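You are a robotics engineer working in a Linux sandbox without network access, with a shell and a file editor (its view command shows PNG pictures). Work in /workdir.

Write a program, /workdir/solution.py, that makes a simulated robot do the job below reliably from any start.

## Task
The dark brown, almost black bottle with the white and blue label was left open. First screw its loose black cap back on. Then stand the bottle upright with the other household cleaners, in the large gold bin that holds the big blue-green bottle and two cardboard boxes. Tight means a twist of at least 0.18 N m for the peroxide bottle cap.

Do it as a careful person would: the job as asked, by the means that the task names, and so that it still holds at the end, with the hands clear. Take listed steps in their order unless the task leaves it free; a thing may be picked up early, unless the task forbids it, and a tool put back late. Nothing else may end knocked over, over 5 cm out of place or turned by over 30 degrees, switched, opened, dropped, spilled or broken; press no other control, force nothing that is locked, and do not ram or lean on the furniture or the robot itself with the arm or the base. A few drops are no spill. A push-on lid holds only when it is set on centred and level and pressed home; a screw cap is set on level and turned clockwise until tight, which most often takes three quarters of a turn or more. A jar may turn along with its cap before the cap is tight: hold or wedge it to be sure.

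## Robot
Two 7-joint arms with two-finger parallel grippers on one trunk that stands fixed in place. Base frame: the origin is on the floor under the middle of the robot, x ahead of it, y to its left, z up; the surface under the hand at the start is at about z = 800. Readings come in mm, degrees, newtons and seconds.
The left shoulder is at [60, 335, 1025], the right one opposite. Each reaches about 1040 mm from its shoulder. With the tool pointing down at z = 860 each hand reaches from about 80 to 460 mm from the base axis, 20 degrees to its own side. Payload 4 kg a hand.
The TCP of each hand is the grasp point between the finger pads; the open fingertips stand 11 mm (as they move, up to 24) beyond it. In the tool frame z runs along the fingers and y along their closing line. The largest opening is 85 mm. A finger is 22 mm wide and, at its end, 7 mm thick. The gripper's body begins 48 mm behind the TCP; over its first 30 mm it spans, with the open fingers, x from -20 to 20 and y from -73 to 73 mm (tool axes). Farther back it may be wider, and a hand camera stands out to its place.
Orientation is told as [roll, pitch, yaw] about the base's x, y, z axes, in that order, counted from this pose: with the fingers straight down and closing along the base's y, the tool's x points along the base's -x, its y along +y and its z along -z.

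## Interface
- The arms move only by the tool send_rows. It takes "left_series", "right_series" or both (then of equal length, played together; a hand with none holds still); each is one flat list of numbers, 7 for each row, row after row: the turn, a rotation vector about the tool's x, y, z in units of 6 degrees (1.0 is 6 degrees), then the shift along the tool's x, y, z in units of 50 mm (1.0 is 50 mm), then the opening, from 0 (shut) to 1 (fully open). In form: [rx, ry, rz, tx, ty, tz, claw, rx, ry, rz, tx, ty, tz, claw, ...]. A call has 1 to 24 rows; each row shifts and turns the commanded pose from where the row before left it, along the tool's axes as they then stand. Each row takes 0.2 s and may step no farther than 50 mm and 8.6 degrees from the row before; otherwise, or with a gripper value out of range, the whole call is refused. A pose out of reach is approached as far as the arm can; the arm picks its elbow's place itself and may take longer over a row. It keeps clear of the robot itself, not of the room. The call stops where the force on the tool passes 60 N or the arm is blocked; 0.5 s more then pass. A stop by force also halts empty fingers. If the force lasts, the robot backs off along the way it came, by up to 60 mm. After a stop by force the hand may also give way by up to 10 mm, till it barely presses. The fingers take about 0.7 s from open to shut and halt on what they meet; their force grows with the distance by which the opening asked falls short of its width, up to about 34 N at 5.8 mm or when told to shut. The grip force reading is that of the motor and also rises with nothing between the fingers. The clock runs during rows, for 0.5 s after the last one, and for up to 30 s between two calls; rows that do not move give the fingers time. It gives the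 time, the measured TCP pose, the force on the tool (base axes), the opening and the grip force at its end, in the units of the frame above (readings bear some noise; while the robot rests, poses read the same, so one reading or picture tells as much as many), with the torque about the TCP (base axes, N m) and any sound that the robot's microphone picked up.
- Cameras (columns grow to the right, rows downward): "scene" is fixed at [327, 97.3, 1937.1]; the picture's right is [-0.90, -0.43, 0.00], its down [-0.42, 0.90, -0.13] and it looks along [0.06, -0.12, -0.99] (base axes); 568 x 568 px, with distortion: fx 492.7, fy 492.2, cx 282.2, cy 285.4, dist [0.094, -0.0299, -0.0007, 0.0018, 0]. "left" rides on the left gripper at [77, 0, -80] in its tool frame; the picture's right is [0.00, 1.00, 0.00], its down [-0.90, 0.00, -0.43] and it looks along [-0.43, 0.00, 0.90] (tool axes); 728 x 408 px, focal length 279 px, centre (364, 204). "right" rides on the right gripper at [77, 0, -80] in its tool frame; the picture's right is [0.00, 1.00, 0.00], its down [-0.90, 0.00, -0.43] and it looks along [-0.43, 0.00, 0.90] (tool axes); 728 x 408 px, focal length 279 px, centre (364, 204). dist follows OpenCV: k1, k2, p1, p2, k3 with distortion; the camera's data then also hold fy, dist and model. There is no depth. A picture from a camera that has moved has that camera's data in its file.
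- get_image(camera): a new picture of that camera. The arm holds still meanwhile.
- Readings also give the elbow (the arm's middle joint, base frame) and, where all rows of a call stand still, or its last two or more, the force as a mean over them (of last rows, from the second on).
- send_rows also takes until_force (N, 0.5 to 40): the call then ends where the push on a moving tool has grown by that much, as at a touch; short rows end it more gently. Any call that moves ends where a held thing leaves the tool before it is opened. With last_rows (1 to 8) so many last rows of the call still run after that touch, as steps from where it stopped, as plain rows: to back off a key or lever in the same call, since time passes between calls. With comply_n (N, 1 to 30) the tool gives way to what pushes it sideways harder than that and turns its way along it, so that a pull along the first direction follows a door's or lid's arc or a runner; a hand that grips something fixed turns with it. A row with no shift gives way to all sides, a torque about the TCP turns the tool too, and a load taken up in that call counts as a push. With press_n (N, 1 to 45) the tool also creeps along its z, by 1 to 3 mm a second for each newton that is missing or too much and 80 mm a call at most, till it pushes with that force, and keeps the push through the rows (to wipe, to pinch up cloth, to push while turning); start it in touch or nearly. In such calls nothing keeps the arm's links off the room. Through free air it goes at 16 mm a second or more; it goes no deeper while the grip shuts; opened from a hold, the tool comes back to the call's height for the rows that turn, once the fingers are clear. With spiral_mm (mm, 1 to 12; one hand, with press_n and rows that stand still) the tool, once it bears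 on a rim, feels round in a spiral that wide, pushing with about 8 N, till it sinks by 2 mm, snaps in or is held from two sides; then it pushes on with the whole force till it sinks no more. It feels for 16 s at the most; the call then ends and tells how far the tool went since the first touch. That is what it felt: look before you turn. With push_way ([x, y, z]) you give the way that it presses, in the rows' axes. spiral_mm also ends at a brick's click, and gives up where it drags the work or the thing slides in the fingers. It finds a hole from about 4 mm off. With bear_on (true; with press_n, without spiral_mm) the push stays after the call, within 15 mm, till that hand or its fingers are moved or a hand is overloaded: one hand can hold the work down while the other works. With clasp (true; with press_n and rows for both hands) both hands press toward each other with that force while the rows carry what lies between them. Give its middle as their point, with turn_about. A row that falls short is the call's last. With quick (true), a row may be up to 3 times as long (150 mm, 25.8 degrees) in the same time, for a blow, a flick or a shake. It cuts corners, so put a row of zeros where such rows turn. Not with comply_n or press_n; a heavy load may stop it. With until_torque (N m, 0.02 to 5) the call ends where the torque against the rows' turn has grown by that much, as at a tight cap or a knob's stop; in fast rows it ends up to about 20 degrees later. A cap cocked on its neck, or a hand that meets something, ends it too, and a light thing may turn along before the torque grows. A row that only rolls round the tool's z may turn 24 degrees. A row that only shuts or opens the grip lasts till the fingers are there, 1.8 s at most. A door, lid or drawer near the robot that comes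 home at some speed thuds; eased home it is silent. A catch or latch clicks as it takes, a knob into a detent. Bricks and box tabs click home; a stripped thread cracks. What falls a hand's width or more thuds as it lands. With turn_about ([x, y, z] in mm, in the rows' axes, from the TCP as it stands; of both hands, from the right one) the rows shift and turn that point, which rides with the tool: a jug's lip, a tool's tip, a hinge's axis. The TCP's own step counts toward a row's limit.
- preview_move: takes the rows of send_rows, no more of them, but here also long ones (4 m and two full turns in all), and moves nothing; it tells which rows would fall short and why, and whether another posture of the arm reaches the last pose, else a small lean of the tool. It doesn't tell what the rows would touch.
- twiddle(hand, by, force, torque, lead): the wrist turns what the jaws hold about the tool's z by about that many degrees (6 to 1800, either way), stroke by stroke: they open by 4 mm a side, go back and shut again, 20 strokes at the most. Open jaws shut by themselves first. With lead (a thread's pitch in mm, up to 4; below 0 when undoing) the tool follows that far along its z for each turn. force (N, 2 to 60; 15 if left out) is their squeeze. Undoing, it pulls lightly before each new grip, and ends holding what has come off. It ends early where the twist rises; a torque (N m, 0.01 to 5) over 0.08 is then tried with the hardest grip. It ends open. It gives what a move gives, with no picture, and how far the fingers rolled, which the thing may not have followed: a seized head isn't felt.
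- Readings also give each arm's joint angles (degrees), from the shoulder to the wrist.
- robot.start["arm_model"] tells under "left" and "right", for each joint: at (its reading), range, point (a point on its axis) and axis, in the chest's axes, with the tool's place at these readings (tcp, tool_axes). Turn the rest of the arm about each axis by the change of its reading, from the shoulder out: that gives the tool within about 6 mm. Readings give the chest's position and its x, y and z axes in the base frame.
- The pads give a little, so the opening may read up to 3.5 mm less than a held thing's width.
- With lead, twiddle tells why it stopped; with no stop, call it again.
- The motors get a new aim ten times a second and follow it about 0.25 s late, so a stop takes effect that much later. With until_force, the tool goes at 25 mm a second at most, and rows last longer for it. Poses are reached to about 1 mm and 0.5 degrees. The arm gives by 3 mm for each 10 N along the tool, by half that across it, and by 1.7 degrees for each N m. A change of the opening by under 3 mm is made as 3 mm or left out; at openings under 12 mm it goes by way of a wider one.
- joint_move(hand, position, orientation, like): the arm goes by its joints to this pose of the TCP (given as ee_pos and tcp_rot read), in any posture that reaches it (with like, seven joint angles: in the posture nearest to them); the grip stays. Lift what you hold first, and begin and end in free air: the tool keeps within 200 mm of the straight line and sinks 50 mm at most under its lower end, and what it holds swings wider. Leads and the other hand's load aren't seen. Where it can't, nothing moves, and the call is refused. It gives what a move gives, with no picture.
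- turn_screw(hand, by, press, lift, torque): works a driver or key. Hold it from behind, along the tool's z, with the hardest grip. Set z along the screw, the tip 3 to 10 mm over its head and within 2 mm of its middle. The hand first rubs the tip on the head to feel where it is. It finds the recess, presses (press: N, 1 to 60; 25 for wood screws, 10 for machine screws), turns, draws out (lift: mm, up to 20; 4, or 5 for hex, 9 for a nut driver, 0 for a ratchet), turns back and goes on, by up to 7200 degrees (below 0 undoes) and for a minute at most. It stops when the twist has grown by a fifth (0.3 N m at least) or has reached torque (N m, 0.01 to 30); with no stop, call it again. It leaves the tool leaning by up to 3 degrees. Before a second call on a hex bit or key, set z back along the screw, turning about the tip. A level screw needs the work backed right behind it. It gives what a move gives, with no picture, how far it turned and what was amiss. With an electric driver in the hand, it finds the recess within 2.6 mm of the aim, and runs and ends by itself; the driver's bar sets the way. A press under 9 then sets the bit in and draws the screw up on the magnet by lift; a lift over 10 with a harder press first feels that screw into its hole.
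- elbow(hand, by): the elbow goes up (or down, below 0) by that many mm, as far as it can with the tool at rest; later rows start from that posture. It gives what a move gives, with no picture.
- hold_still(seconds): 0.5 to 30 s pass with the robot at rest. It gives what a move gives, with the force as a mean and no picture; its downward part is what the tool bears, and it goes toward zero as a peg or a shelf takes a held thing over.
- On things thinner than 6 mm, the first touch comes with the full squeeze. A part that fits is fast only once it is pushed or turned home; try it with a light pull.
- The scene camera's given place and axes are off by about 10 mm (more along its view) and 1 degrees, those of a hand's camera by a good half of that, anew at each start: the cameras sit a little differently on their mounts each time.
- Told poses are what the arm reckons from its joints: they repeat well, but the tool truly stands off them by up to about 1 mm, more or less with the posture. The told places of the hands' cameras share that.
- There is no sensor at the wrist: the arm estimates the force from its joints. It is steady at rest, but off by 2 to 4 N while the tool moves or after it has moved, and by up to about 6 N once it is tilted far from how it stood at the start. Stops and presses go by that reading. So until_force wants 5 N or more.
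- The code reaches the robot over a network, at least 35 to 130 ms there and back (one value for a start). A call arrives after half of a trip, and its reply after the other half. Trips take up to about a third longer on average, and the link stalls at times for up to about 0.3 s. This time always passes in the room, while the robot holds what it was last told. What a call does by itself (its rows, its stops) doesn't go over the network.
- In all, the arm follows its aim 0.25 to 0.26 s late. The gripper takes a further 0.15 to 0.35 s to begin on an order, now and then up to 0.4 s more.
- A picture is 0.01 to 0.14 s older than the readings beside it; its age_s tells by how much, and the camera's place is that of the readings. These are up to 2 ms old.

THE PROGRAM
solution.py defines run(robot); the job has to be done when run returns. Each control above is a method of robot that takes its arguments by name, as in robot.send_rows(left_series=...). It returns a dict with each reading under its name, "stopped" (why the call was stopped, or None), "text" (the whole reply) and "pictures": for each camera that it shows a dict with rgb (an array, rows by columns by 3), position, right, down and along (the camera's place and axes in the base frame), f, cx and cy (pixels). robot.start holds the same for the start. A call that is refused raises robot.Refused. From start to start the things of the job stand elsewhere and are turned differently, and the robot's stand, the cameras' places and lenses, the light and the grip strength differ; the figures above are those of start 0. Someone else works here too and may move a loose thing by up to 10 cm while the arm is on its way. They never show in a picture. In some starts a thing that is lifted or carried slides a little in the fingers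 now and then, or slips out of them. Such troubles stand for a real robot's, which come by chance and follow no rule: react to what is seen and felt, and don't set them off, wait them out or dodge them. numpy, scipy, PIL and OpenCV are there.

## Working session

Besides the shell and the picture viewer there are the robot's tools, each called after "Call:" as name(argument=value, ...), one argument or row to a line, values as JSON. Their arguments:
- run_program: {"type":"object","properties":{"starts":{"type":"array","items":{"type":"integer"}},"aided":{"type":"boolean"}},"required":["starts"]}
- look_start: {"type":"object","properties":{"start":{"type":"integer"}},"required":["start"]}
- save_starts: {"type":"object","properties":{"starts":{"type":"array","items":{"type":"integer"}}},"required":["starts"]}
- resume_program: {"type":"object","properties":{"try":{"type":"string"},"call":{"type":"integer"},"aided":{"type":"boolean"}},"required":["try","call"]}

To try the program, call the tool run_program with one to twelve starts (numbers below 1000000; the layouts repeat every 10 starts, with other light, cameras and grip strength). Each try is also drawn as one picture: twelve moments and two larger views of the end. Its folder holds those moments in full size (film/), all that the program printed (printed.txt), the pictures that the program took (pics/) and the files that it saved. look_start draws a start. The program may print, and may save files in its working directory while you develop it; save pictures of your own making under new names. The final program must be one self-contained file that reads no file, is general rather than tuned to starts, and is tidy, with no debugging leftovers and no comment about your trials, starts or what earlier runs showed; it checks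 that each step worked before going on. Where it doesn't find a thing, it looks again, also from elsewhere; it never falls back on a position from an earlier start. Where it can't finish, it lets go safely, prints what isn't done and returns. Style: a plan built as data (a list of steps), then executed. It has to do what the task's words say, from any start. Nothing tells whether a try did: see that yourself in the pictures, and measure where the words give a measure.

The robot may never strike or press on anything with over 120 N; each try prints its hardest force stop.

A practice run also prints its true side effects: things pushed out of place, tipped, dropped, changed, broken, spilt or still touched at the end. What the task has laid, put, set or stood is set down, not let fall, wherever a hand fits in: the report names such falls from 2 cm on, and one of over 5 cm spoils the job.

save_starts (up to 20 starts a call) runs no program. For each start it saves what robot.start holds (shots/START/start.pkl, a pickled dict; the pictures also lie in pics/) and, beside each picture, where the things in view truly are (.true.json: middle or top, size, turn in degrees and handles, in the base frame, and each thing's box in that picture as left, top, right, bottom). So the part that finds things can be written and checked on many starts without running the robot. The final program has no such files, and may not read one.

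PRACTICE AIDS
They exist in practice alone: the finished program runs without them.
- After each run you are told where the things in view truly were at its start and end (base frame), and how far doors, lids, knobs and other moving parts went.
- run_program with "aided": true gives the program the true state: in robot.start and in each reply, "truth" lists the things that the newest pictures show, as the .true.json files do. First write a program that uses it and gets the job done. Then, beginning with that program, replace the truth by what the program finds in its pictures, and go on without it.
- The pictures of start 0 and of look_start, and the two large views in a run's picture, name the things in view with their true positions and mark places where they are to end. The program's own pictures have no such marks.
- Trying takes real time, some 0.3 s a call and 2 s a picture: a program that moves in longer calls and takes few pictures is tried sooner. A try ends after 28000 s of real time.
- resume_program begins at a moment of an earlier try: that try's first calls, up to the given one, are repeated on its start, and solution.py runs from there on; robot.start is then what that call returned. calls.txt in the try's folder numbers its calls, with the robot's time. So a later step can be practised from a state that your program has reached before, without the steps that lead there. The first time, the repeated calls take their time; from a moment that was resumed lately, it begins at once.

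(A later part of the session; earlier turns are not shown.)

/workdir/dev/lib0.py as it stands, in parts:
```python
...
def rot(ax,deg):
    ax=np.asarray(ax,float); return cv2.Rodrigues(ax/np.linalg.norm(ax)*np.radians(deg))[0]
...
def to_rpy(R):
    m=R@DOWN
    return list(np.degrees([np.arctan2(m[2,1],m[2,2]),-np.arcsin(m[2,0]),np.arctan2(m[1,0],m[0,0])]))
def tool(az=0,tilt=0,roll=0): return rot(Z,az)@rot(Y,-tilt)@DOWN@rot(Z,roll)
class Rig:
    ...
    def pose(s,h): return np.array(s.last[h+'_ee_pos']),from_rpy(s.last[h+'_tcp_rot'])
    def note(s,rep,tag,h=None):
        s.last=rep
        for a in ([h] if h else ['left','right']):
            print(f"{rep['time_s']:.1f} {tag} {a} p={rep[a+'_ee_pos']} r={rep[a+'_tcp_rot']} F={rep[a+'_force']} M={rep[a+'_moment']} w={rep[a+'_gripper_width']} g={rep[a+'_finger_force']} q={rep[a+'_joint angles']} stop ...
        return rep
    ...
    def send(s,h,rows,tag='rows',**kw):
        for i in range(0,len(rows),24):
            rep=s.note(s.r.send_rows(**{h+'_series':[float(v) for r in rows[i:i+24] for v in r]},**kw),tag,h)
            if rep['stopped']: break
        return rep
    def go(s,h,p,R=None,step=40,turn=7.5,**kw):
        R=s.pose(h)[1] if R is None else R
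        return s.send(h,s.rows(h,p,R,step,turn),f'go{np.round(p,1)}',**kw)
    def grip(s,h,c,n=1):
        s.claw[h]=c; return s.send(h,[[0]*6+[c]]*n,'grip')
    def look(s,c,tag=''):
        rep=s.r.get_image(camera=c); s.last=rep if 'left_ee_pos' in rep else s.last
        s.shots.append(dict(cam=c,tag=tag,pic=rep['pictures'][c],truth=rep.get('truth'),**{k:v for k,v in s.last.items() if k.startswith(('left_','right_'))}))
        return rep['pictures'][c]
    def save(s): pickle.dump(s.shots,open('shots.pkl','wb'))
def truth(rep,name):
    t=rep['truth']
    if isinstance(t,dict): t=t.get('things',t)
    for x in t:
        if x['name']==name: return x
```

View /workdir/dev/a.png

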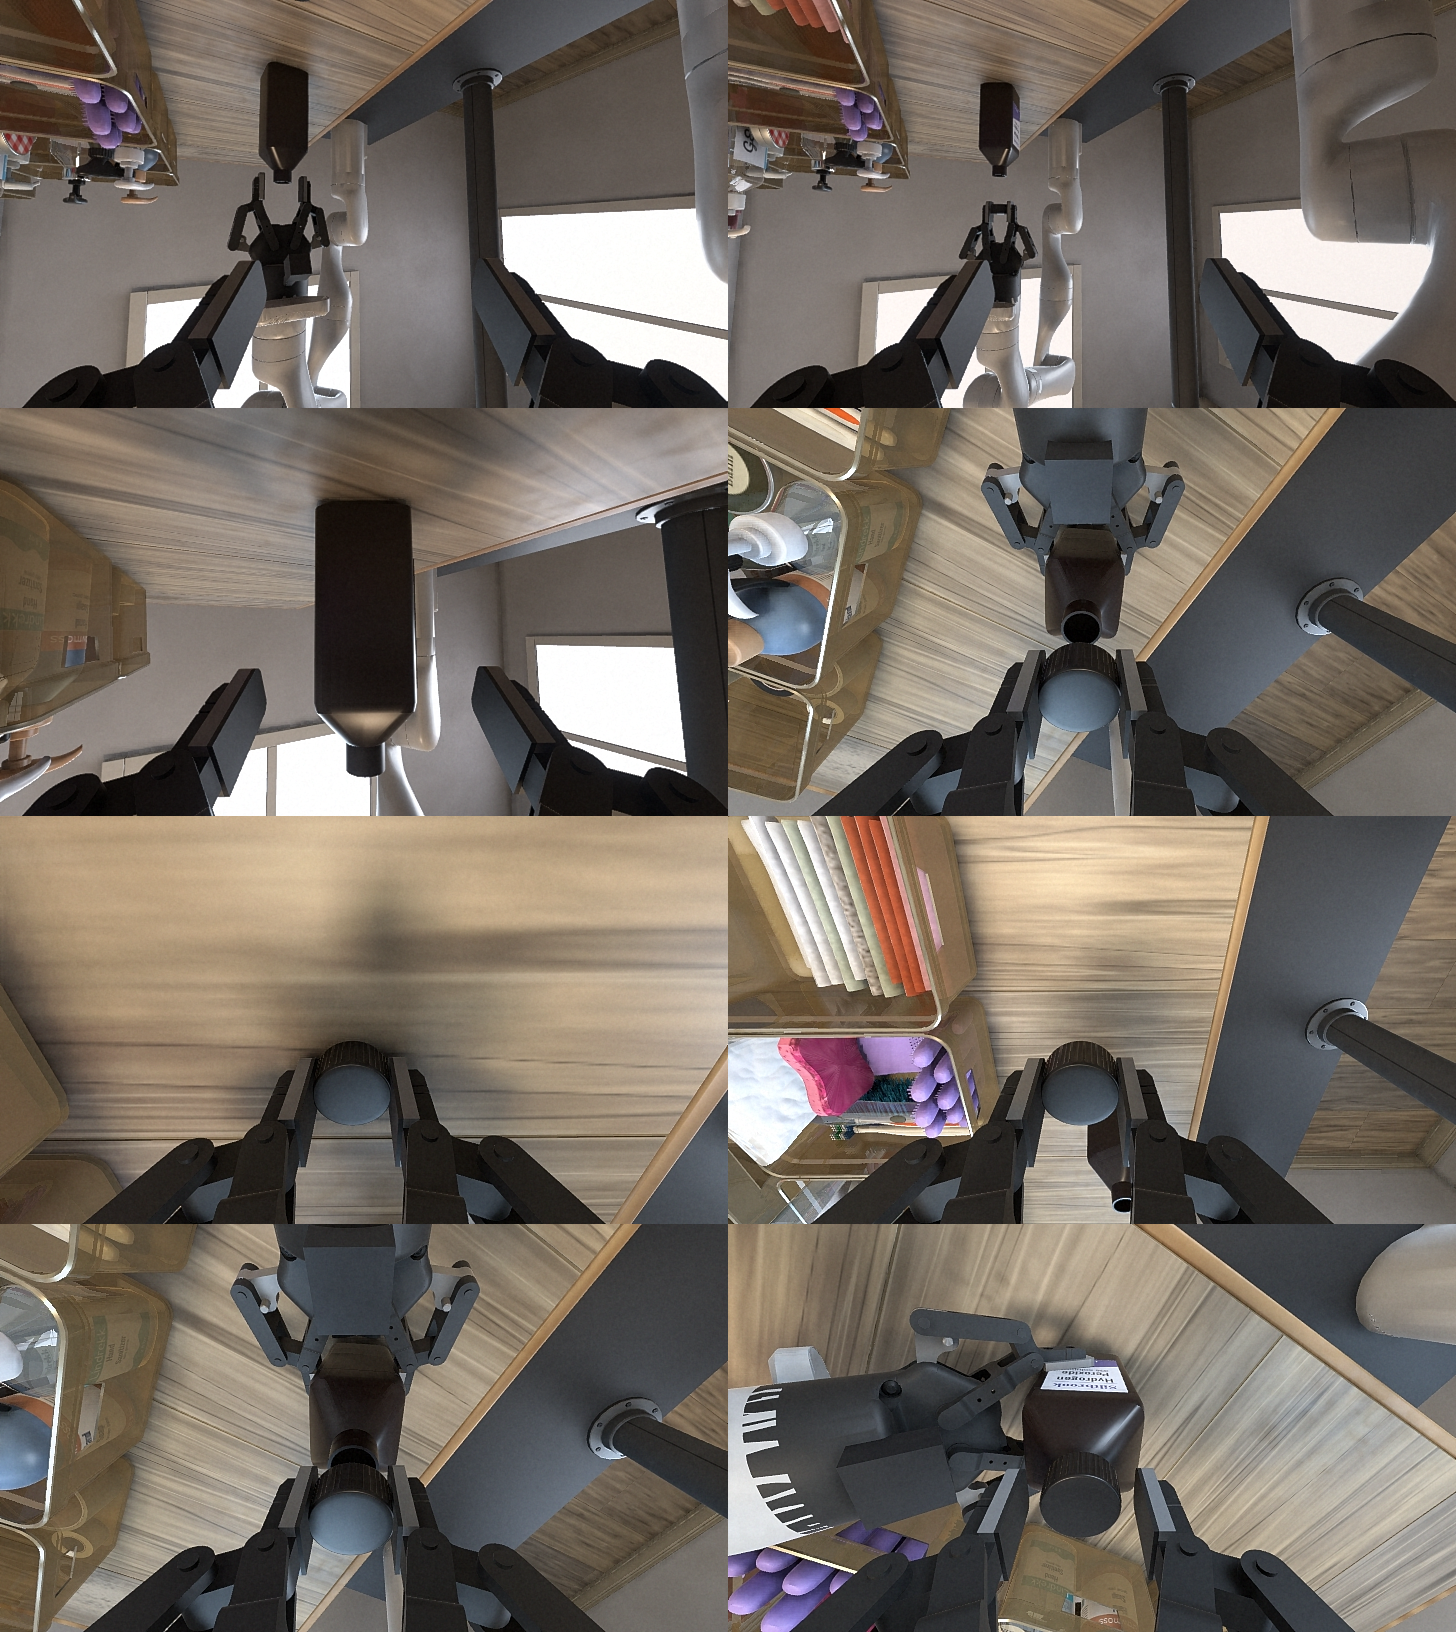

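View /workdir/dev/b.png

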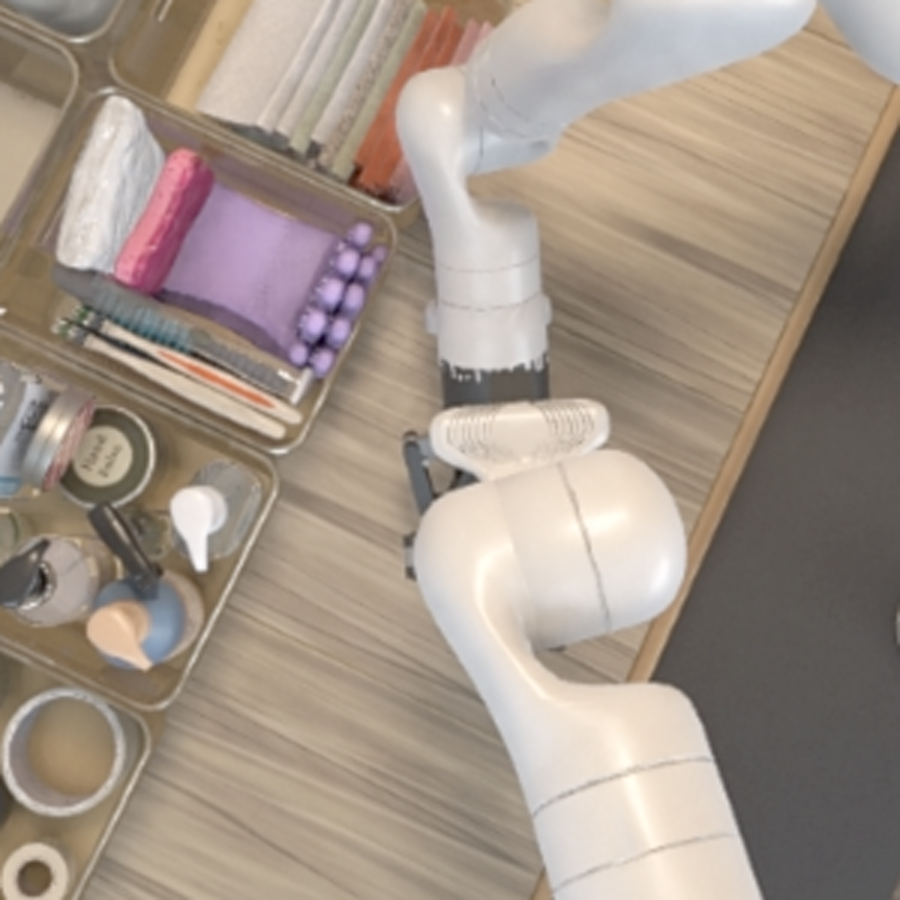

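```bash
cd /workdir/dev && cat > e3.py <<'EOF'
def run(robot):
    g=Rig(robot)
    B=truth(robot.start,'peroxide bottle'); b=np.array(B['centre'])
    def tr(tag):
        g.look('left',tag); t=g.shots[-1]['truth']
        print('   TRUTH',tag,[(x['name'][9:],x['centre'],x['yaw'],x['tilt']) for x in t if 'perox' in x['name']])
        return {x['name']:x for x in t}
    try:
        AZ=110; RH=tool(AZ,60); S=np.array([260.,110,858]); u=rot(Z,AZ)@X
        rep=g.note(robot.joint_move(hand='right',position=[330,-330,1100],orientation=to_rpy(tool(AZ,30)),like=[0,20,10,95,-20,95,-60]),'jm','right')
        g.go('left',[b[0],b[1],1050],tool(90)); t=tr('over'); B=t['peroxide bottle']; b=np.array(B['centre'])
        dy=(AZ-B['yaw']+45)%90-45
        g.claw['left']=0.6
        g.go('left',[b[0],b[1],969],tool(90))
        g.grip('left',0); g.go('left',[b[0],b[1],977]); tr('lifted')
        g.go('left',[*S[:2],977],tool(90+dy),step=15,turn=5); tr('moved')
        g.go('left',[*S[:2],960],until_force=6); tr('down')
        g.grip('left',0.6); g.go('left',[*S[:2],1050]); t=tr('free'); S[:2]=t['peroxide bottle']['centre'][:2]
        c=np.array([330,-120.])
        g.go('left',[*c,1050],tool(90)); g.go('left',[*c,900]); t=tr('cap'); c=np.array(t['peroxide bottle cap']['centre'])[:2]
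        g.go('left',[*c,826],step=20); g.grip('left',0); tr('cap gripped')
        g.go('left',[*c,1050]); tr('cap lifted')
        g.go('left',[*S[:2],1040],tool(AZ+90)); tr('before hold')
        g.go('right',S-u*130+[0,0,100],RH); g.go('right',S-u*90); g.look('right','pre'); g.go('right',S-u*20,step=20); g.grip('right',0); t=tr('held'); g.look('scene')
        b=np.array(t['peroxide bottle']['centre'])
        g.go('left',[*b[:2],985]); tr('above')
    finally:
        g.save()
EOF
sed -i 's/ pics={list(rep.get(.pictures.,{}))}//' lib0.py; cat lib0.py e3.py > ../solution.py
```

```text
(no output)
```

Call:
run_program(
  starts=[0],
  aided=true,
)

```text
start 0: the program ran to its end; ended at 46 s after 33 calls; force stops 0; side effects: peroxide is still touched; peroxide/cap is still touched; picture: runs/004_start0/film.png
truly, at the start (base frame, mm): peroxide bottle middle [300.0, 55.0, 880.0], turned -92.0 degrees; household cleaner bin top [855.0, 58.0, 803.0], turned -90.0 degrees; pine hand soap bottle pump middle [494.0, 248.0, 973.0], slid to -0.0 (shut 0.0, open 13.0); small sanitizer bottle pump middle [485.0, 164.0, 959.0], slid to -0.0 (shut 0.0, open 13.0); pumpkin hand wash bottle pump middle [566.0, 243.0, 977.0], slid to -0.0 (shut 0.0, open 13.0); large sanitizer bottle pump middle [642.0, 165.0, 1054.0], slid to -0.0 (shut 0.0, open 13.0); sanitizer spray bottle trigger middle [508.0, 208.0, 916.0], turned to -0.0 degrees (shut 0.0, open 20.0); foaming soap bottle pump middle [638.0, 252.0, 956.0], slid to -0.0 (shut 0.0, open 13.0); small sanitizer bottle middle [489.0, 158.0, 869.0], turned -90.0 degrees; sanitizer spray bottle middle [521.0, 200.0, 875.0], turned -90.0 degrees; pine hand soap bottle middle [499.0, 246.0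, 876.0], turned -80.0 degrees; red checked tin middle [607.0, 159.0, 895.0], turned -91.0 degrees; pumpkin hand wash bottle middle [567.0, 248.0, 878.0], turned -80.0 degrees; toothbrush middle [563.0, 88.0, 867.0], turned 0.0 degrees; toothbrush middle [557.0, 74.0, 866.0], turned 0.0 degrees; large sanitizer bottle middle [649.0, 171.0, 917.0], turned -90.0 degrees
truly, at the end (base frame, mm): peroxide bottle middle [259.0, 109.0, 880.0], turned -70.0 degrees; household cleaner bin top [855.0, 58.0, 803.0], turned -90.0 degrees; peroxide bottle cap middle [259.0, 109.0, 974.0], turned 20.0 degrees; small sanitizer bottle middle [489.0, 158.0, 869.0], turned -90.0 degrees; small sanitizer bottle pump middle [485.0, 164.0, 959.0], slid to -0.0 (shut 0.0, open 13.0); pine hand soap bottle pump middle [494.0, 248.0, 973.0], slid to -0.0 (shut 0.0, open 13.0); pine hand soap bottle middle [499.0, 246.0, 876.0], turned -80.0 degrees; sanitizer spray bottle middle [521.0, 200.0, 875.0], turned -90.0 degrees; toothbrush middle [557.0, 74.0, 866.0], turned 0.0 degrees; scrubbing glove middle [546.0, -10.0, 829.0]; toothbrush middle [563.0, 88.0, 867.0], turned 0.0 degrees; dish wand handle middle [572.0, 53.0, 870.0], turned 0.0 degrees; scrubbing glove middle [548.0, -18.0, 845.0]; scrub brush middle [572.0, 71.0, 831.0], turned -90.0 degrees; scrubber basket middle [572.0, 12.0, 859.0], turned -90.0 degrees; hand balm tin middle [582.0, 159.0, 831.0], turned -90.0 degrees
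truly, parts that move: pine hand soap bottle pump slides from 0 (shut) to 13 (open) mm: -0 at the start, -0 to -0 on the way, -0 at the end; small sanitizer bottle pump slides from 0 (shut) to 13 (open) mm: -0 at the start, -0 to -0 on the way, -0 at the end; pumpkin hand wash bottle pump slides from 0 (shut) to 13 (open) mm: -0 at the start, -0 to -0 on the way, -0 at the end; large sanitizer bottle pump slides from 0 (shut) to 13 (open) mm: -0 at the start, -0 to -0 on the way, -0 at the end; sanitizer spray bottle trigger turns from 0 (shut) to 20 (open) degrees: -0 at the start, -0 to -0 on the way, -0 at the end; foaming soap bottle pump slides from 0 (shut) to 13 (open) mm: -0 at the start, -0 to -0 on the way, -0 at the end
5, 901.1] r=[0.0, -0.2, 89.6] F=[0.0, 0.8, 0.6] M=[-0.22, 0.15, -0.11] w=51.7 g=0.1 q=[45.1, 39.2, -24.1, 81.5, 16.9, 63.1, 18.3] stop=None
   TRUTH cap [('bottle', [260.0, 109.0, 880.0], -71.0, 0), ('bottle cap', [330.0, -120.0, 808.0], -90.0, 0)]
28.0 go[ 330. -120.  826.] left p=[330.6, -119.6, 824.8] r=[0.1, -0.3, 89.7] F=[0.1, -0.1, 0.2] M=[-0.03, 0.15, -0.05] w=51.7 g=0.0 q=[46.1, 44.9, -21.9, 86.6, 19.4, 52.6, 16.1] stop=None
29.9 grip left p=[331.0, -119.4, 825.6] r=[0.0, -0.2, 89.7] F=[0.1, -0.2, 0.4] M=[-0.07, 0.1, -0.07] w=31.7 g=34.5 q=[46.0, 44.8, -22.0, 86.6, 19.5, 52.6, 16.1] stop=None
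   TRUTH cap gripped [('bottle', [260.0, 109.0, 880.0], -71.0, 0), ('bottle cap', [330.0, -120.0, 809.0], -90.0, 0)]
31.9 go[ 330. -120. 1050.] left p=[328.8, -120.3, 1050.2] r=[0.1, -0.2, 89.6] F=[0.5, 0.2, -0.1] M=[-0.1, 0.15, -0.16] w=31.7 g=33.5 q=[45.7, 32.7, -25.7, 64.2, 13.6, 86.1, 21.6] stop=None
   TRUTH cap lifted [('bottle', [260.0, 109.0, 880.0], -71.0, 0), ('bottle cap', [329.0, -121.0, 1035.0], -90.0, 0)]
35.6 go[ 260.  109. 1040.] left p=[258.9, 108.2, 1039.5] r=[0.0, 0.1, -159.6] F=[-0.3, -0.1, -0.2] M=[0.12, -0.11, -0.28] w=31.7 g=34.3 q=[39.8, 0.0, -8.0, 107.9, 0.1, 72.0, -68.3] stop=None
   TRUTH before hold [('bottle', [260.0, 109.0, 880.0], -71.0, 0), ('bottle cap', [259.0, 108.0, 1028.0], 20.0, 0)]
38.8 go[304.5 -13.2 958. ] right p=[305.8, -13.9, 958.2] r=[0.2, -59.8, 109.8] F=[-2.5, -0.5, -1.7] M=[0.04, -0.28, -0.26] w=85.1 g=0.1 q=[5.5, 29.0, -6.9, 124.4, -66.3, 64.2, -30.4] stop=None
40.8 go[290.8  24.4 858. ] right p=[290.3, 25.1, 857.5] r=[0.2, -59.8, 109.8] F=[-1.6, -1.0, -0.4] M=[-0.04, -0.12, -0.14] w=85.1 g=0.1 q=[10.1, 45.3, -10.4, 127.3, -81.3, 53.3, -10.3] stop=None
42.3 go[266.8  90.2 858. ] right p=[265.7, 90.4, 858.9] r=[0.3, -59.8, 109.8] F=[-0.5, -0.9, -1.4] M=[0.06, -0.14, -0.19] w=85.1 g=0.0 q=[18.6, 45.9, -14.9, 126.5, -92.8, 48.3, -9.3] stop=None
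44.2 grip right p=[266.0, 90.2, 859.3] r=[0.2, -59.8, 109.8] F=[-0.8, -1.7, -1.5] M=[0.11, -0.18, -0.25] w=56.0 g=33.2 q=[18.5, 45.9, -14.9, 126.5, -92.8, 48.3, -9.3] stop=None
   TRUTH held [('bottle', [259.0, 109.0, 880.0], -70.0, 0), ('bottle cap', [260.0, 108.0, 1028.0], 20.0, 0)]
45.4 go[259. 109. 985.] left p=[259.1, 108.9, 984.9] r=[0.2, 0.1, -159.7] F=[-1.1, -0.4, 0.3] M=[0.08, -0.09, -0.16] w=31.7 g=34.2 q=[39.7, 3.1, -8.5, 115.6, 0.5, 61.2, -68.7] stop=None
   TRUTH above [('bottle', [259.0, 109.0, 880.0], -70.0, 0), ('bottle cap', [259.0, 109.0, 974.0], 20.0, 0)]
```

```bash
cd /workdir && d=$(ls -d runs/* | tail -1); grep -E "^[0-9]|TRUTH" $d/printed.txt | cut -c1-230 | tail -14; tail -3 $d/calls.txt
```

```text
28.0 go[ 330. -120.  826.] left p=[330.6, -119.6, 824.8] r=[0.1, -0.3, 89.7] F=[0.1, -0.1, 0.2] M=[-0.03, 0.15, -0.05] w=51.7 g=0.0 q=[46.1, 44.9, -21.9, 86.6, 19.4, 52.6, 16.1] stop=None
29.9 grip left p=[331.0, -119.4, 825.6] r=[0.0, -0.2, 89.7] F=[0.1, -0.2, 0.4] M=[-0.07, 0.1, -0.07] w=31.7 g=34.5 q=[46.0, 44.8, -22.0, 86.6, 19.5, 52.6, 16.1] stop=None
   TRUTH cap gripped [('bottle', [260.0, 109.0, 880.0], -71.0, 0), ('bottle cap', [330.0, -120.0, 809.0], -90.0, 0)]
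31.9 go[ 330. -120. 1050.] left p=[328.8, -120.3, 1050.2] r=[0.1, -0.2, 89.6] F=[0.5, 0.2, -0.1] M=[-0.1, 0.15, -0.16] w=31.7 g=33.5 q=[45.7, 32.7, -25.7, 64.2, 13.6, 86.1, 21.6] stop=None
   TRUTH cap lifted [('bottle', [260.0, 109.0, 880.0], -71.0, 0), ('bottle cap', [329.0, -121.0, 1035.0], -90.0, 0)]
35.6 go[ 260.  109. 1040.] left p=[258.9, 108.2, 1039.5] r=[0.0, 0.1, -159.6] F=[-0.3, -0.1, -0.2] M=[0.12, -0.11, -0.28] w=31.7 g=34.3 q=[39.8, 0.0, -8.0, 107.9, 0.1, 72.0, -68.3] stop=None
   TRUTH before hold [('bottle', [260.0, 109.0, 880.0], -71.0, 0), ('bottle cap', [259.0, 108.0, 1028.0], 20.0, 0)]
38.8 go[304.5 -13.2 958. ] right p=[305.8, -13.9, 958.2] r=[0.2, -59.8, 109.8] F=[-2.5, -0.5, -1.7] M=[0.04, -0.28, -0.26] w=85.1 g=0.1 q=[5.5, 29.0, -6.9, 124.4, -66.3, 64.2, -30.4] stop=None
40.8 go[290.8  24.4 858. ] right p=[290.3, 25.1, 857.5] r=[0.2, -59.8, 109.8] F=[-1.6, -1.0, -0.4] M=[-0.04, -0.12, -0.14] w=85.1 g=0.1 q=[10.1, 45.3, -10.4, 127.3, -81.3, 53.3, -10.3] stop=None
42.3 go[266.8  90.2 858. ] right p=[265.7, 90.4, 858.9] r=[0.3, -59.8, 109.8] F=[-0.5, -0.9, -1.4] M=[0.06, -0.14, -0.19] w=85.1 g=0.0 q=[18.6, 45.9, -14.9, 126.5, -92.8, 48.3, -9.3] stop=None
44.2 grip right p=[266.0, 90.2, 859.3] r=[0.2, -59.8, 109.8] F=[-0.8, -1.7, -1.5] M=[0.11, -0.18, -0.25] w=56.0 g=33.2 q=[18.5, 45.9, -14.9, 126.5, -92.8, 48.3, -9.3] stop=None
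   TRUTH held [('bottle', [259.0, 109.0, 880.0], -70.0, 0), ('bottle cap', [260.0, 108.0, 1028.0], 20.0, 0)]
45.4 go[259. 109. 985.] left p=[259.1, 108.9, 984.9] r=[0.2, 0.1, -159.7] F=[-1.1, -0.4, 0.3] M=[0.08, -0.09, -0.16] w=31.7 g=34.2 q=[39.7, 3.1, -8.5, 115.6, 0.5, 61.2, -68.7] stop=None
   TRUTH above [('bottle', [259.0, 109.0, 880.0], -70.0, 0), ('bottle cap', [259.0, 109.0, 974.0], 20.0, 0)]
31 44.4 s get_image
32 45.4 s send_rows
33 45.5 s get_image
```

```bash
cd /workdir/dev && cat > e4.py <<'EOF'
def run(robot):
    g=Rig(robot); g.claw={'left':0,'right':0}
    def tr(tag):
        g.look('left',tag); t=g.shots[-1]['truth']
        print('   TRUTH',tag,[(x['name'][9:],x['centre'],x['yaw'],x['tilt']) for x in t if 'perox' in x['name']])
        return {x['name']:x for x in t}
    try:
        g.note(robot.hold_still(seconds=10),'still','left'); tr('still')
        p,R=g.pose('left')
        for k in range(2):
            rep=g.go('left',p-[0,0,25],until_force=8,step=3); print(rep['stopped']); tr('seated')
        rep=g.send('left',[[0]*7]*5,'press',press_n=8); print(rep['text'].split('chest axes')[1]); tr('pressed')
        for k in range(30):
            rep=g.send('left',[[0,0,2,0,0,0,0]]*1 if k>=0 else [],'turn',press_n=5) if False else g.send('left',[[0,0,2.5,0,0,0.0025,0]]*2,'turn')
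            print('      right F',rep['right_force'],'M',rep['right_moment'],[l for l in rep['text'].split('\n') if 'sound' in l or 'hear' in l]); 
            if k%3==2: tr('turn')
            if rep['left_joint angles'][6]>140:
                g.grip('left',0.5); g.send('left',[[0,0,-4,0,0,0,0.5]]*12,'back'); g.grip('left',0); tr('regrip')
    finally:
        g.save()
EOF
cat lib0.py e4.py > ../solution.py
```

```text
(no output)
```

Call:
resume_program(
  try="runs/004_start0",
  call=33,
  aided=true,
)

```text
start 0: the program ran to its end; ended at 118 s after 60 calls; force stops 0; side effects: peroxide is still touched; peroxide/cap is still touched; picture: runs/005_start0/film.png
truly, at the start (base frame, mm): peroxide bottle middle [300.0, 55.0, 880.0], turned -92.0 degrees; household cleaner bin top [855.0, 58.0, 803.0], turned -90.0 degrees; pine hand soap bottle pump middle [494.0, 248.0, 973.0], slid to -0.0 (shut 0.0, open 13.0); small sanitizer bottle pump middle [485.0, 164.0, 959.0], slid to -0.0 (shut 0.0, open 13.0); pumpkin hand wash bottle pump middle [566.0, 243.0, 977.0], slid to -0.0 (shut 0.0, open 13.0); large sanitizer bottle pump middle [642.0, 165.0, 1054.0], slid to -0.0 (shut 0.0, open 13.0); sanitizer spray bottle trigger middle [508.0, 208.0, 916.0], turned to -0.0 degrees (shut 0.0, open 20.0); foaming soap bottle pump middle [638.0, 252.0, 956.0], slid to -0.0 (shut 0.0, open 13.0); small sanitizer bottle middle [489.0, 158.0, 869.0], turned -90.0 degrees; sanitizer spray bottle middle [521.0, 200.0, 875.0], turned -90.0 degrees; pine hand soap bottle middle [499.0, 246.0, 876.0], turned -80.0 degrees; red checked tin middle [607.0, 159.0, 895.0], turned -91.0 degrees; pumpkin hand wash bottle middle [567.0, 248.0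, 878.0], turned -80.0 degrees; toothbrush middle [563.0, 88.0, 867.0], turned 0.0 degrees; toothbrush middle [557.0, 74.0, 866.0], turned 0.0 degrees; large sanitizer bottle middle [649.0, 171.0, 917.0], turned -90.0 degrees
truly, at the end (base frame, mm): peroxide bottle middle [260.0, 109.0, 880.0], turned -72.0 degrees; household cleaner bin top [855.0, 58.0, 803.0], turned -90.0 degrees; peroxide bottle cap middle [260.0, 109.0, 955.0], turned 17.0 degrees; small sanitizer bottle pump middle [485.0, 164.0, 959.0], slid to -0.0 (shut 0.0, open 13.0); small sanitizer bottle middle [489.0, 158.0, 869.0], turned -90.0 degrees; pine hand soap bottle pump middle [494.0, 248.0, 973.0], slid to -0.0 (shut 0.0, open 13.0); pine hand soap bottle middle [499.0, 246.0, 876.0], turned -80.0 degrees; sanitizer spray bottle middle [521.0, 200.0, 875.0], turned -90.0 degrees; toothbrush middle [557.0, 74.0, 866.0], turned 0.0 degrees; scrubbing glove middle [546.0, -10.0, 829.0]; toothbrush middle [563.0, 88.0, 867.0], turned 0.0 degrees; dish wand handle middle [572.0, 53.0, 870.0], turned 0.0 degrees; scrubbing glove middle [548.0, -18.0, 845.0]; scrub brush middle [572.0, 71.0, 831.0], turned -90.0 degrees; scrubber basket middle [572.0, 12.0, 859.0], turned -90.0 degrees; hand balm tin middle [582.0, 159.0, 831.0], turned -90.0 degrees
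truly, parts that move: pine hand soap bottle pump slides from 0 (shut) to 13 (open) mm: -0 at the start, -0 to -0 on the way, -0 at the end; small sanitizer bottle pump slides from 0 (shut) to 13 (open) mm: -0 at the start, -0 to -0 on the way, -0 at the end; pumpkin hand wash bottle pump slides from 0 (shut) to 13 (open) mm: -0 at the start, -0 to -0 on the way, -0 at the end; large sanitizer bottle pump slides from 0 (shut) to 13 (open) mm: -0 at the start, -0 to -0 on the way, -0 at the end; sanitizer spray bottle trigger turns from 0 (shut) to 20 (open) degrees: -0 at the start, -0 to -0 on the way, -0 at the end; foaming soap bottle pump slides from 0 (shut) to 13 (open) mm: -0 at the start, -0 to -0 on the way, -0 at the end
1.9] M=[-0.01, 0.46, 0.81] w=31.7 g=33.3 q=[-16.8, 22.4, -82.5, 116.9, 25.3, 62.2, 44.7] stop=None
      right F [-3.2, -1.1, -1.0] M [-0.04, -0.47, -0.93] []
   TRUTH turn [('bottle', [259.0, 108.0, 880.0], -72.0, 1), ('bottle cap', [259.0, 107.0, 956.0], 17.0, 1)]
104.7 turn left p=[260.7, 109.0, 963.5] r=[-0.3, -0.1, 27.4] F=[3.6, 1.5, 1.4] M=[-0.01, 0.3, 0.52] w=31.7 g=33.7 q=[-16.9, 29.8, -90.0, 116.9, 32.9, 66.7, 65.3] stop=None
      right F [-3.5, -0.3, -1.2] M [-0.08, -0.54, -0.77] []
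105.7 turn left p=[259.9, 108.7, 962.8] r=[-0.3, -0.3, -2.5] F=[1.3, -0.1, 3.7] M=[-0.03, -0.06, 0.6] w=31.7 g=33.6 q=[-15.5, 37.5, -96.7, 117.1, 39.6, 72.3, 85.7] stop=None
      right F [-2.9, 1.1, -1.6] M [-0.21, -0.25, -0.93] []
106.7 turn left p=[259.4, 109.2, 962.9] r=[0.1, -0.4, -32.2] F=[-0.5, 1.1, 5.7] M=[0.08, 0.13, 0.84] w=31.1 g=33.7 q=[-12.6, 45.5, -103.0, 117.3, 45.4, 79.6, 106.5] stop=None
      right F [-1.6, -0.6, -1.6] M [-0.14, -0.14, -1.18] []
   TRUTH turn [('bottle', [261.0, 108.0, 880.0], -72.0, 0), ('bottle cap', [261.0, 108.0, 955.0], 17.0, 0)]
107.8 turn left p=[259.8, 109.7, 962.7] r=[0.3, -0.2, -62.2] F=[0.6, 2.9, 4.5] M=[-0.19, 0.02, 0.83] w=31.1 g=33.7 q=[-9.4, 52.7, -108.3, 117.2, 49.5, 87.0, 129.3] stop=None
      right F [-1.0, -1.0, -1.2] M [0.11, -0.09, -1.12] []
108.8 turn left p=[260.4, 110.2, 962.5] r=[0.2, -0.2, -92.2] F=[1.3, 2.3, 4.0] M=[0.02, 0.22, 0.72] w=31.7 g=33.0 q=[-5.1, 61.2, -115.1, 117.3, 53.2, 96.1, 151.4] stop=None
      right F [-1.5, -1.4, -0.5] M [-0.01, -0.07, -1.22] []
110.0 grip left p=[259.4, 109.4, 961.4] r=[0.3, -0.2, -93.6] F=[1.0, 0.3, 1.0] M=[0.2, 0.25, -0.18] w=42.5 g=0.0 q=[-4.7, 61.4, -115.2, 117.5, 53.4, 96.3, 152.2] stop=None
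114.7 back left p=[259.3, 109.3, 961.3] r=[0.3, 0.0, -165.7] F=[-0.6, 0.4, -0.4] M=[0.05, 0.01, -0.31] w=42.5 g=0.0 q=[47.8, 4.6, 0.4, 118.9, -0.2, 56.2, -61.7] stop=None
116.4 grip left p=[259.4, 109.0, 961.6] r=[0.4, 0.0, -165.8] F=[-0.4, -1.2, 0.7] M=[-0.08, 0.0, -0.21] w=31.7 g=33.6 q=[47.7, 4.5, 0.2, 118.9, -0.2, 56.2, -61.6] stop=None
   TRUTH regrip [('bottle', [260.0, 109.0, 880.0], -70.0, 0), ('bottle cap', [259.0, 109.0, 955.0], 20.0, 0)]
117.6 turn left p=[259.9, 109.1, 961.7] r=[0.1, 0.5, 166.3] F=[1.0, -1.5, 2.5] M=[0.12, 0.0, 0.9] w=31.7 g=34.0 q=[32.4, 5.2, -16.6, 118.4, 2.0, 56.2, -36.4] stop=None
      right F [-2.8, 1.1, -2.2] M [0.01, -0.13, -1.17] []
   TRUTH turn [('bottle', [260.0, 109.0, 880.0], -72.0, 0), ('bottle cap', [260.0, 109.0, 955.0], 17.0, 0)]
```

```bash
cd /workdir && d=$(ls -d runs/* | tail -1); echo $d; cat $d/printed.txt | sed 's/q=\[.*\] stop/stop/' | cut -c1-200 
```

```text
runs/005_start0
56.1 still left p=[258.8, 108.9, 985.3] r=[0.2, 0.1, -159.8] F=[-1.2, -0.2, -0.2] M=[0.01, -0.13, -0.18] w=31.7 g=34.2 stop=None
   TRUTH still [('bottle', [259.0, 109.0, 880.0], -70.0, 0), ('bottle cap', [259.0, 109.0, 974.0], 20.0, 0)]
58.4 go[258.8 108.9 960.3] left p=[258.9, 109.1, 970.4] r=[0.1, -0.1, -159.7] F=[0.1, 0.2, 1.1] M=[0.01, 0.12, -0.11] w=31.7 g=34.1 stop=stopped in row 8 (left hand): the force on the tool changed by 
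stopped in row 8 (left hand): the force on the tool changed by as much as was asked; the commanded pose now lies on the row's line, as far along as the tool got
   TRUTH seated [('bottle', [259.0, 109.0, 880.0], -70.0, 0), ('bottle cap', [259.0, 109.0, 959.0], 20.0, 0)]
59.6 go[258.8 108.9 960.3] left p=[259.0, 109.1, 970.4] r=[0.1, -0.1, -159.7] F=[0.1, 0.1, 0.7] M=[0.07, 0.08, -0.12] w=31.7 g=33.7 stop=stopped in row 3 (left hand): the force on the tool changed by 
stopped in row 3 (left hand): the force on the tool changed by as much as was asked; the commanded pose now lies on the row's line, as far along as the tool got
   TRUTH seated [('bottle', [259.0, 109.0, 880.0], -70.0, 0), ('bottle cap', [259.0, 109.0, 959.0], 20.0, 0)]
61.4 press left p=[259.0, 109.0, 970.4] r=[0.1, 0.0, -159.7] F=[-0.8, 1.3, 7.9] M=[0.11, 0.11, -0.12] w=31.7 g=33.8 stop=None
: [[1.0, 0.0, 0.0001], [0.0, 1.0, 0.0], [-0.0001, 0.0, 1.0]]
   TRUTH pressed [('bottle', [259.0, 109.0, 880.0], -70.0, 0), ('bottle cap', [259.0, 109.0, 959.0], 20.0, 0)]
62.6 turn left p=[259.2, 109.3, 970.1] r=[0.1, 0.1, 170.1] F=[-3.0, 0.7, 8.7] M=[0.25, 0.09, -0.33] w=31.7 g=34.2 stop=None
      right F [-1.5, -1.8, -1.7] M [0.26, -0.23, -0.36] []
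63.6 turn left p=[259.1, 109.4, 969.7] r=[-0.1, 0.2, 140.3] F=[-1.0, 0.1, 8.3] M=[0.27, 0.39, -0.17] w=31.7 g=33.9 stop=None
      right F [-1.1, -1.1, -2.0] M [0.05, -0.26, -0.28] []
64.7 turn left p=[259.1, 109.5, 969.4] r=[-0.1, 0.2, 110.4] F=[-0.8, 1.8, 9.3] M=[0.35, 0.06, -0.24] w=31.7 g=33.9 stop=None
      right F [-1.3, -1.7, -2.5] M [0.26, -0.15, -0.35] []
   TRUTH turn [('bottle', [259.0, 109.0, 880.0], -70.0, 0), ('bottle cap', [259.0, 109.0, 958.0], -69.0, 0)]
65.8 turn left p=[259.5, 109.5, 969.0] r=[-0.2, 0.1, 80.5] F=[0.6, 2.6, 8.3] M=[0.22, 0.16, -0.13] w=31.7 g=33.5 stop=None
      right F [-0.3, -0.8, -2.1] M [0.07, -0.15, -0.17] []
66.8 turn left p=[259.8, 109.1, 968.7] r=[-0.1, -0.3, 50.5] F=[0.3, 2.0, 7.9] M=[0.18, 0.11, 0.01] w=31.7 g=33.6 stop=None
      right F [0.0, -1.4, -1.7] M [0.12, -0.16, -0.11] []
67.8 turn left p=[259.8, 109.4, 968.3] r=[0.0, -0.2, 20.4] F=[-0.5, 2.1, 9.1] M=[-0.04, 0.06, -0.07] w=31.7 g=33.9 stop=None
      right F [0.1, -1.4, -1.7] M [0.06, -0.14, -0.1] []
   TRUTH turn [('bottle', [259.0, 109.0, 880.0], -70.0, 0), ('bottle cap', [259.0, 109.0, 957.0], -159.0, 0)]
68.9 turn left p=[259.8, 109.3, 968.0] r=[0.0, -0.2, -9.5] F=[0.3, 1.2, 8.2] M=[0.27, 0.18, -0.17] w=31.7 g=33.6 stop=None
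      right F [0.1, -1.7, -2.5] M [0.18, -0.03, -0.16] []
69.9 turn left p=[259.6, 109.1, 967.5] r=[0.1, -0.2, -39.6] F=[1.3, 1.7, 5.0] M=[0.18, 0.24, -0.03] w=31.7 g=34.4 stop=None
      right F [0.2, -1.0, -2.4] M [0.12, -0.08, -0.09] []
70.9 turn left p=[259.4, 109.0, 967.2] r=[0.2, -0.1, -69.4] F=[1.4, 1.3, 4.8] M=[0.01, 0.26, -0.14] w=31.7 g=34.1 stop=None
      right F [0.4, -0.7, -2.2] M [0.1, -0.11, -0.11] []
   TRUTH turn [('bottle', [259.0, 109.0, 880.0], -70.0, 0), ('bottle cap', [259.0, 109.0, 956.0], 111.0, 0)]
72.0 turn left p=[259.3, 109.3, 966.9] r=[0.2, -0.1, -99.7] F=[1.5, 0.9, 4.9] M=[0.03, 0.1, -0.03] w=31.7 g=33.4 stop=None
      right F [-1.2, 0.2, -2.1] M [0.09, -0.19, -0.24] []
73.7 grip left p=[259.3, 109.5, 966.8] r=[0.1, -0.1, -99.8] F=[0.5, 0.3, 0.2] M=[-0.02, 0.07, -0.06] w=42.5 g=0.0 stop=None
78.3 back left p=[258.9, 108.9, 965.1] r=[0.2, 0.0, -171.6] F=[0.8, 0.2, -0.4] M=[0.01, 0.24, -0.13] w=42.5 g=0.1 stop=None
80.0 grip left p=[259.0, 108.9, 965.3] r=[0.2, 0.1, -171.7] F=[0.9, 0.5, 0.0] M=[0.03, 0.25, -0.11] w=31.7 g=33.9 stop=None
   TRUTH regrip [('bottle', [259.0, 109.0, 880.0], -70.0, 0), ('bottle cap', [259.0, 109.0, 956.0], 80.0, 0)]
81.3 turn left p=[259.1, 109.1, 965.0] r=[0.1, 0.1, 158.0] F=[-0.1, 0.4, 0.6] M=[0.28, 0.08, -0.12] w=31.7 g=33.1 stop=None
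      right F [-1.3, 0.0, -1.8] M [0.09, -0.13, -0.24] []
82.3 turn left p=[259.4, 109.3, 964.6] r=[0.1, 0.2, 128.8] F=[0.9, 1.3, -0.3] M=[0.12, 0.14, 0.12] w=31.7 g=33.8 stop=None
      right F [-1.5, -0.4, -1.5] M [0.07, -0.23, -0.49] []
   TRUTH turn [('bottle', [260.0, 109.0, 880.0], -70.0, 0), ('bottle cap', [260.0, 109.0, 955.0], 21.0, 0)]
83.5 turn left p=[259.9, 110.2, 965.0] r=[-0.4, 0.2, 99.5] F=[0.6, 3.8, 2.8] M=[0.07, -0.2, 0.36] w=31.7 g=33.6 stop=None
      right F [-1.6, -2.5, -1.5] M [0.17, -0.21, -0.8] []
84.5 turn left p=[260.7, 110.5, 964.9] r=[-0.3, 0.2, 69.7] F=[2.2, 2.2, 2.2] M=[-0.06, -0.11, 0.88] w=31.7 g=33.7 stop=None
      right F [-3.5, -2.3, -1.4] M [0.23, -0.46, -1.05] []
85.6 turn left p=[261.1, 109.4, 965.1] r=[-0.1, 0.0, 40.2] F=[3.1, 1.7, 0.0] M=[-0.04, 0.16, 0.87] w=31.1 g=34.2 stop=None
      right F [-4.1, -1.8, -2.4] M [0.29, -0.39, -1.21] []
   TRUTH turn [('bottle', [260.0, 109.0, 880.0], -72.0, 1), ('bottle cap', [259.0, 107.0, 955.0], 17.0, 1)]
86.8 turn left p=[260.2, 108.8, 965.0] r=[-0.3, -0.2, 9.7] F=[1.6, -1.2, 1.6] M=[0.07, 0.23, 0.52] w=31.7 g=33.7 stop=None
      right F [-4.1, 2.4, -2.7] M [-0.13, -0.24, -1.1] []
87.8 turn left p=[259.9, 109.1, 964.9] r=[0.0, -0.3, -20.4] F=[2.8, 0.0, 2.9] M=[0.16, 0.08, 0.36] w=32.0 g=33.3 stop=None
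      right F [-2.8, 1.7, -1.7] M [-0.16, -0.38, -0.84] []
88.9 turn left p=[259.4, 109.6, 964.6] r=[0.2, -0.1, -50.7] F=[-0.8, 2.5, 2.8] M=[-0.05, 0.1, 0.48] w=31.7 g=33.7 stop=None
      right F [-0.4, -2.2, -1.3] M [-0.01, -0.04, -0.82] []
   TRUTH turn [('bottle', [261.0, 108.0, 880.0], -72.0, 0), ('bottle cap', [261.0, 108.0, 955.0], 18.0, 0)]
90.0 turn left p=[260.0, 109.4, 964.4] r=[0.2, -0.2, -80.7] F=[0.0, 1.5, 2.6] M=[-0.08, 0.1, 0.58] w=31.7 g=33.3 stop=None
      right F [-1.3, -0.2, -1.0] M [-0.07, -0.15, -0.69] []
91.6 grip left p=[259.2, 108.6, 963.7] r=[0.3, -0.2, -81.7] F=[-0.1, 0.2, -0.5] M=[-0.02, 0.28, -0.14] w=42.5 g=0.0 stop=None
96.3 back left p=[259.4, 109.6, 963.0] r=[0.2, 0.0, -153.6] F=[0.1, -0.8, 0.1] M=[0.12, 0.0, 0.02] w=42.5 g=0.0 stop=None
98.0 grip left p=[259.5, 109.4, 963.3] r=[0.3, 0.0, -153.8] F=[0.1, -2.1, 0.4] M=[0.12, -0.07, -0.12] w=31.7 g=33.7 stop=None
   TRUTH regrip [('bottle', [259.0, 109.0, 880.0], -70.0, 0), ('bottle cap', [259.0, 109.0, 955.0], 20.0, 0)]
99.2 turn left p=[260.0, 109.4, 963.3] r=[0.0, 0.2, 177.8] F=[2.1, 0.0, 2.6] M=[-0.08, 0.09, 0.62] w=31.7 g=33.8 stop=None
      right F [-2.0, -0.2, -1.7] M [-0.11, -0.14, -0.83] []
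100.4 turn left p=[259.0, 109.6, 963.3] r=[-0.1, 0.4, 147.7] F=[-1.8, 1.7, 3.0] M=[0.01, 0.11, 0.77] w=31.1 g=33.6 stop=None
      right F [-0.8, -0.9, -2.0] M [0.06, 0.05, -1.17] []
   TRUTH turn [('bottle', [261.0, 108.0, 880.0], -72.0, 0), ('bottle cap', [262.0, 108.0, 955.0], 17.0, 0)]
101.5 turn left p=[259.7, 110.0, 963.5] r=[-0.1, 0.4, 117.8] F=[0.9, 2.4, 4.9] M=[0.02, 0.31, 0.64] w=31.1 g=33.6 stop=None
      right F [0.2, -1.5, -1.6] M [0.05, 0.03, -0.88] []
102.6 turn left p=[260.1, 109.5, 963.7] r=[-0.3, 0.1, 87.8] F=[3.5, 2.5, 4.8] M=[0.01, 0.23, 0.81] w=31.7 g=33.5 stop=None
      right F [-1.7, -0.9, -0.1] M [-0.08, -0.29, -0.97] []
103.6 turn left p=[260.4, 109.3, 963.6] r=[-0.2, 0.1, 57.8] F=[5.1, 2.9, 1.9] M=[-0.01, 0.46, 0.81] w=31.7 g=33.3 stop=None
      right F [-3.2, -1.1, -1.0] M [-0.04, -0.47, -0.93] []
   TRUTH turn [('bottle', [259.0, 108.0, 880.0], -72.0, 1), ('bottle cap', [259.0, 107.0, 956.0], 17.0, 1)]
104.7 turn left p=[260.7, 109.0, 963.5] r=[-0.3, -0.1, 27.4] F=[3.6, 1.5, 1.4] M=[-0.01, 0.3, 0.52] w=31.7 g=33.7 stop=None
      right F [-3.5, -0.3, -1.2] M [-0.08, -0.54, -0.77] []
105.7 turn left p=[259.9, 108.7, 962.8] r=[-0.3, -0.3, -2.5] F=[1.3, -0.1, 3.7] M=[-0.03, -0.06, 0.6] w=31.7 g=33.6 stop=None
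      right F [-2.9, 1.1, -1.6] M [-0.21, -0.25, -0.93] []
106.7 turn left p=[259.4, 109.2, 962.9] r=[0.1, -0.4, -32.2] F=[-0.5, 1.1, 5.7] M=[0.08, 0.13, 0.84] w=31.1 g=33.7 stop=None
      right F [-1.6, -0.6, -1.6] M [-0.14, -0.14, -1.18] []
   TRUTH turn [('bottle', [261.0, 108.0, 880.0], -72.0, 0), ('bottle cap', [261.0, 108.0, 955.0], 17.0, 0)]
107.8 turn left p=[259.8, 109.7, 962.7] r=[0.3, -0.2, -62.2] F=[0.6, 2.9, 4.5] M=[-0.19, 0.02, 0.83] w=31.1 g=33.7 stop=None
      right F [-1.0, -1.0, -1.2] M [0.11, -0.09, -1.12] []
108.8 turn left p=[260.4, 110.2, 962.5] r=[0.2, -0.2, -92.2] F=[1.3, 2.3, 4.0] M=[0.02, 0.22, 0.72] w=31.7 g=33.0 stop=None
      right F [-1.5, -1.4, -0.5] M [-0.01, -0.07, -1.22] []
110.0 grip left p=[259.4, 109.4, 961.4] r=[0.3, -0.2, -93.6] F=[1.0, 0.3, 1.0] M=[0.2, 0.25, -0.18] w=42.5 g=0.0 stop=None
114.7 back left p=[259.3, 109.3, 961.3] r=[0.3, 0.0, -165.7] F=[-0.6, 0.4, -0.4] M=[0.05, 0.01, -0.31] w=42.5 g=0.0 stop=None
116.4 grip left p=[259.4, 109.0, 961.6] r=[0.4, 0.0, -165.8] F=[-0.4, -1.2, 0.7] M=[-0.08, 0.0, -0.21] w=31.7 g=33.6 stop=None
   TRUTH regrip [('bottle', [260.0, 109.0, 880.0], -70.0, 0), ('bottle cap', [259.0, 109.0, 955.0], 20.0, 0)]
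117.6 turn left p=[259.9, 109.1, 961.7] r=[0.1, 0.5, 166.3] F=[1.0, -1.5, 2.5] M=[0.12, 0.0, 0.9] w=31.7 g=34.0 stop=None
      right F [-2.8, 1.1, -2.2] M [0.01, -0.13, -1.17] []
   TRUTH turn [('bottle', [260.0, 109.0, 880.0], -72.0, 0), ('bottle cap', [260.0, 109.0, 955.0], 17.0, 0)]
```

```bash
cd /workdir/dev && cat > e5.py <<'EOF'
def run(robot):
    g=Rig(robot); g.claw={'left':0,'right':0}
    def tr(tag):
        g.look('left',tag); t=g.shots[-1]['truth']
        print('   TRUTH',tag,[(x['name'][9:],x['centre'],x['yaw'],x['tilt']) for x in t if 'perox' in x['name']])
        return {x['name']:x for x in t}
    try:
        p,R=g.pose('left')
        for off in ([1,0],[0,1.5],[-2,0],[0,-3],[2.5,2.5],[0,0]):
            q=p+[*off,0]; print('OFFSET',off)
            g.go('left',q,R); g.go('left',q,R)
            rep=g.go('left',q-[0,0,25],R,until_force=6,step=3); tr('touch')
            rep=g.send('left',[[0]*7]*3,'spiral',press_n=10,spiral_mm=5); print(rep['text'].split('chest axes')[1].split('\n')[1:]); tr('pressed')
            g.go('left',g.pose('left')[0]+[0,0,16],R); g.go('left',p,R); tr('up')
    finally:
        g.save()
EOF
cat lib0.py e5.py > ../solution.py
```

```text
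(no output)
```

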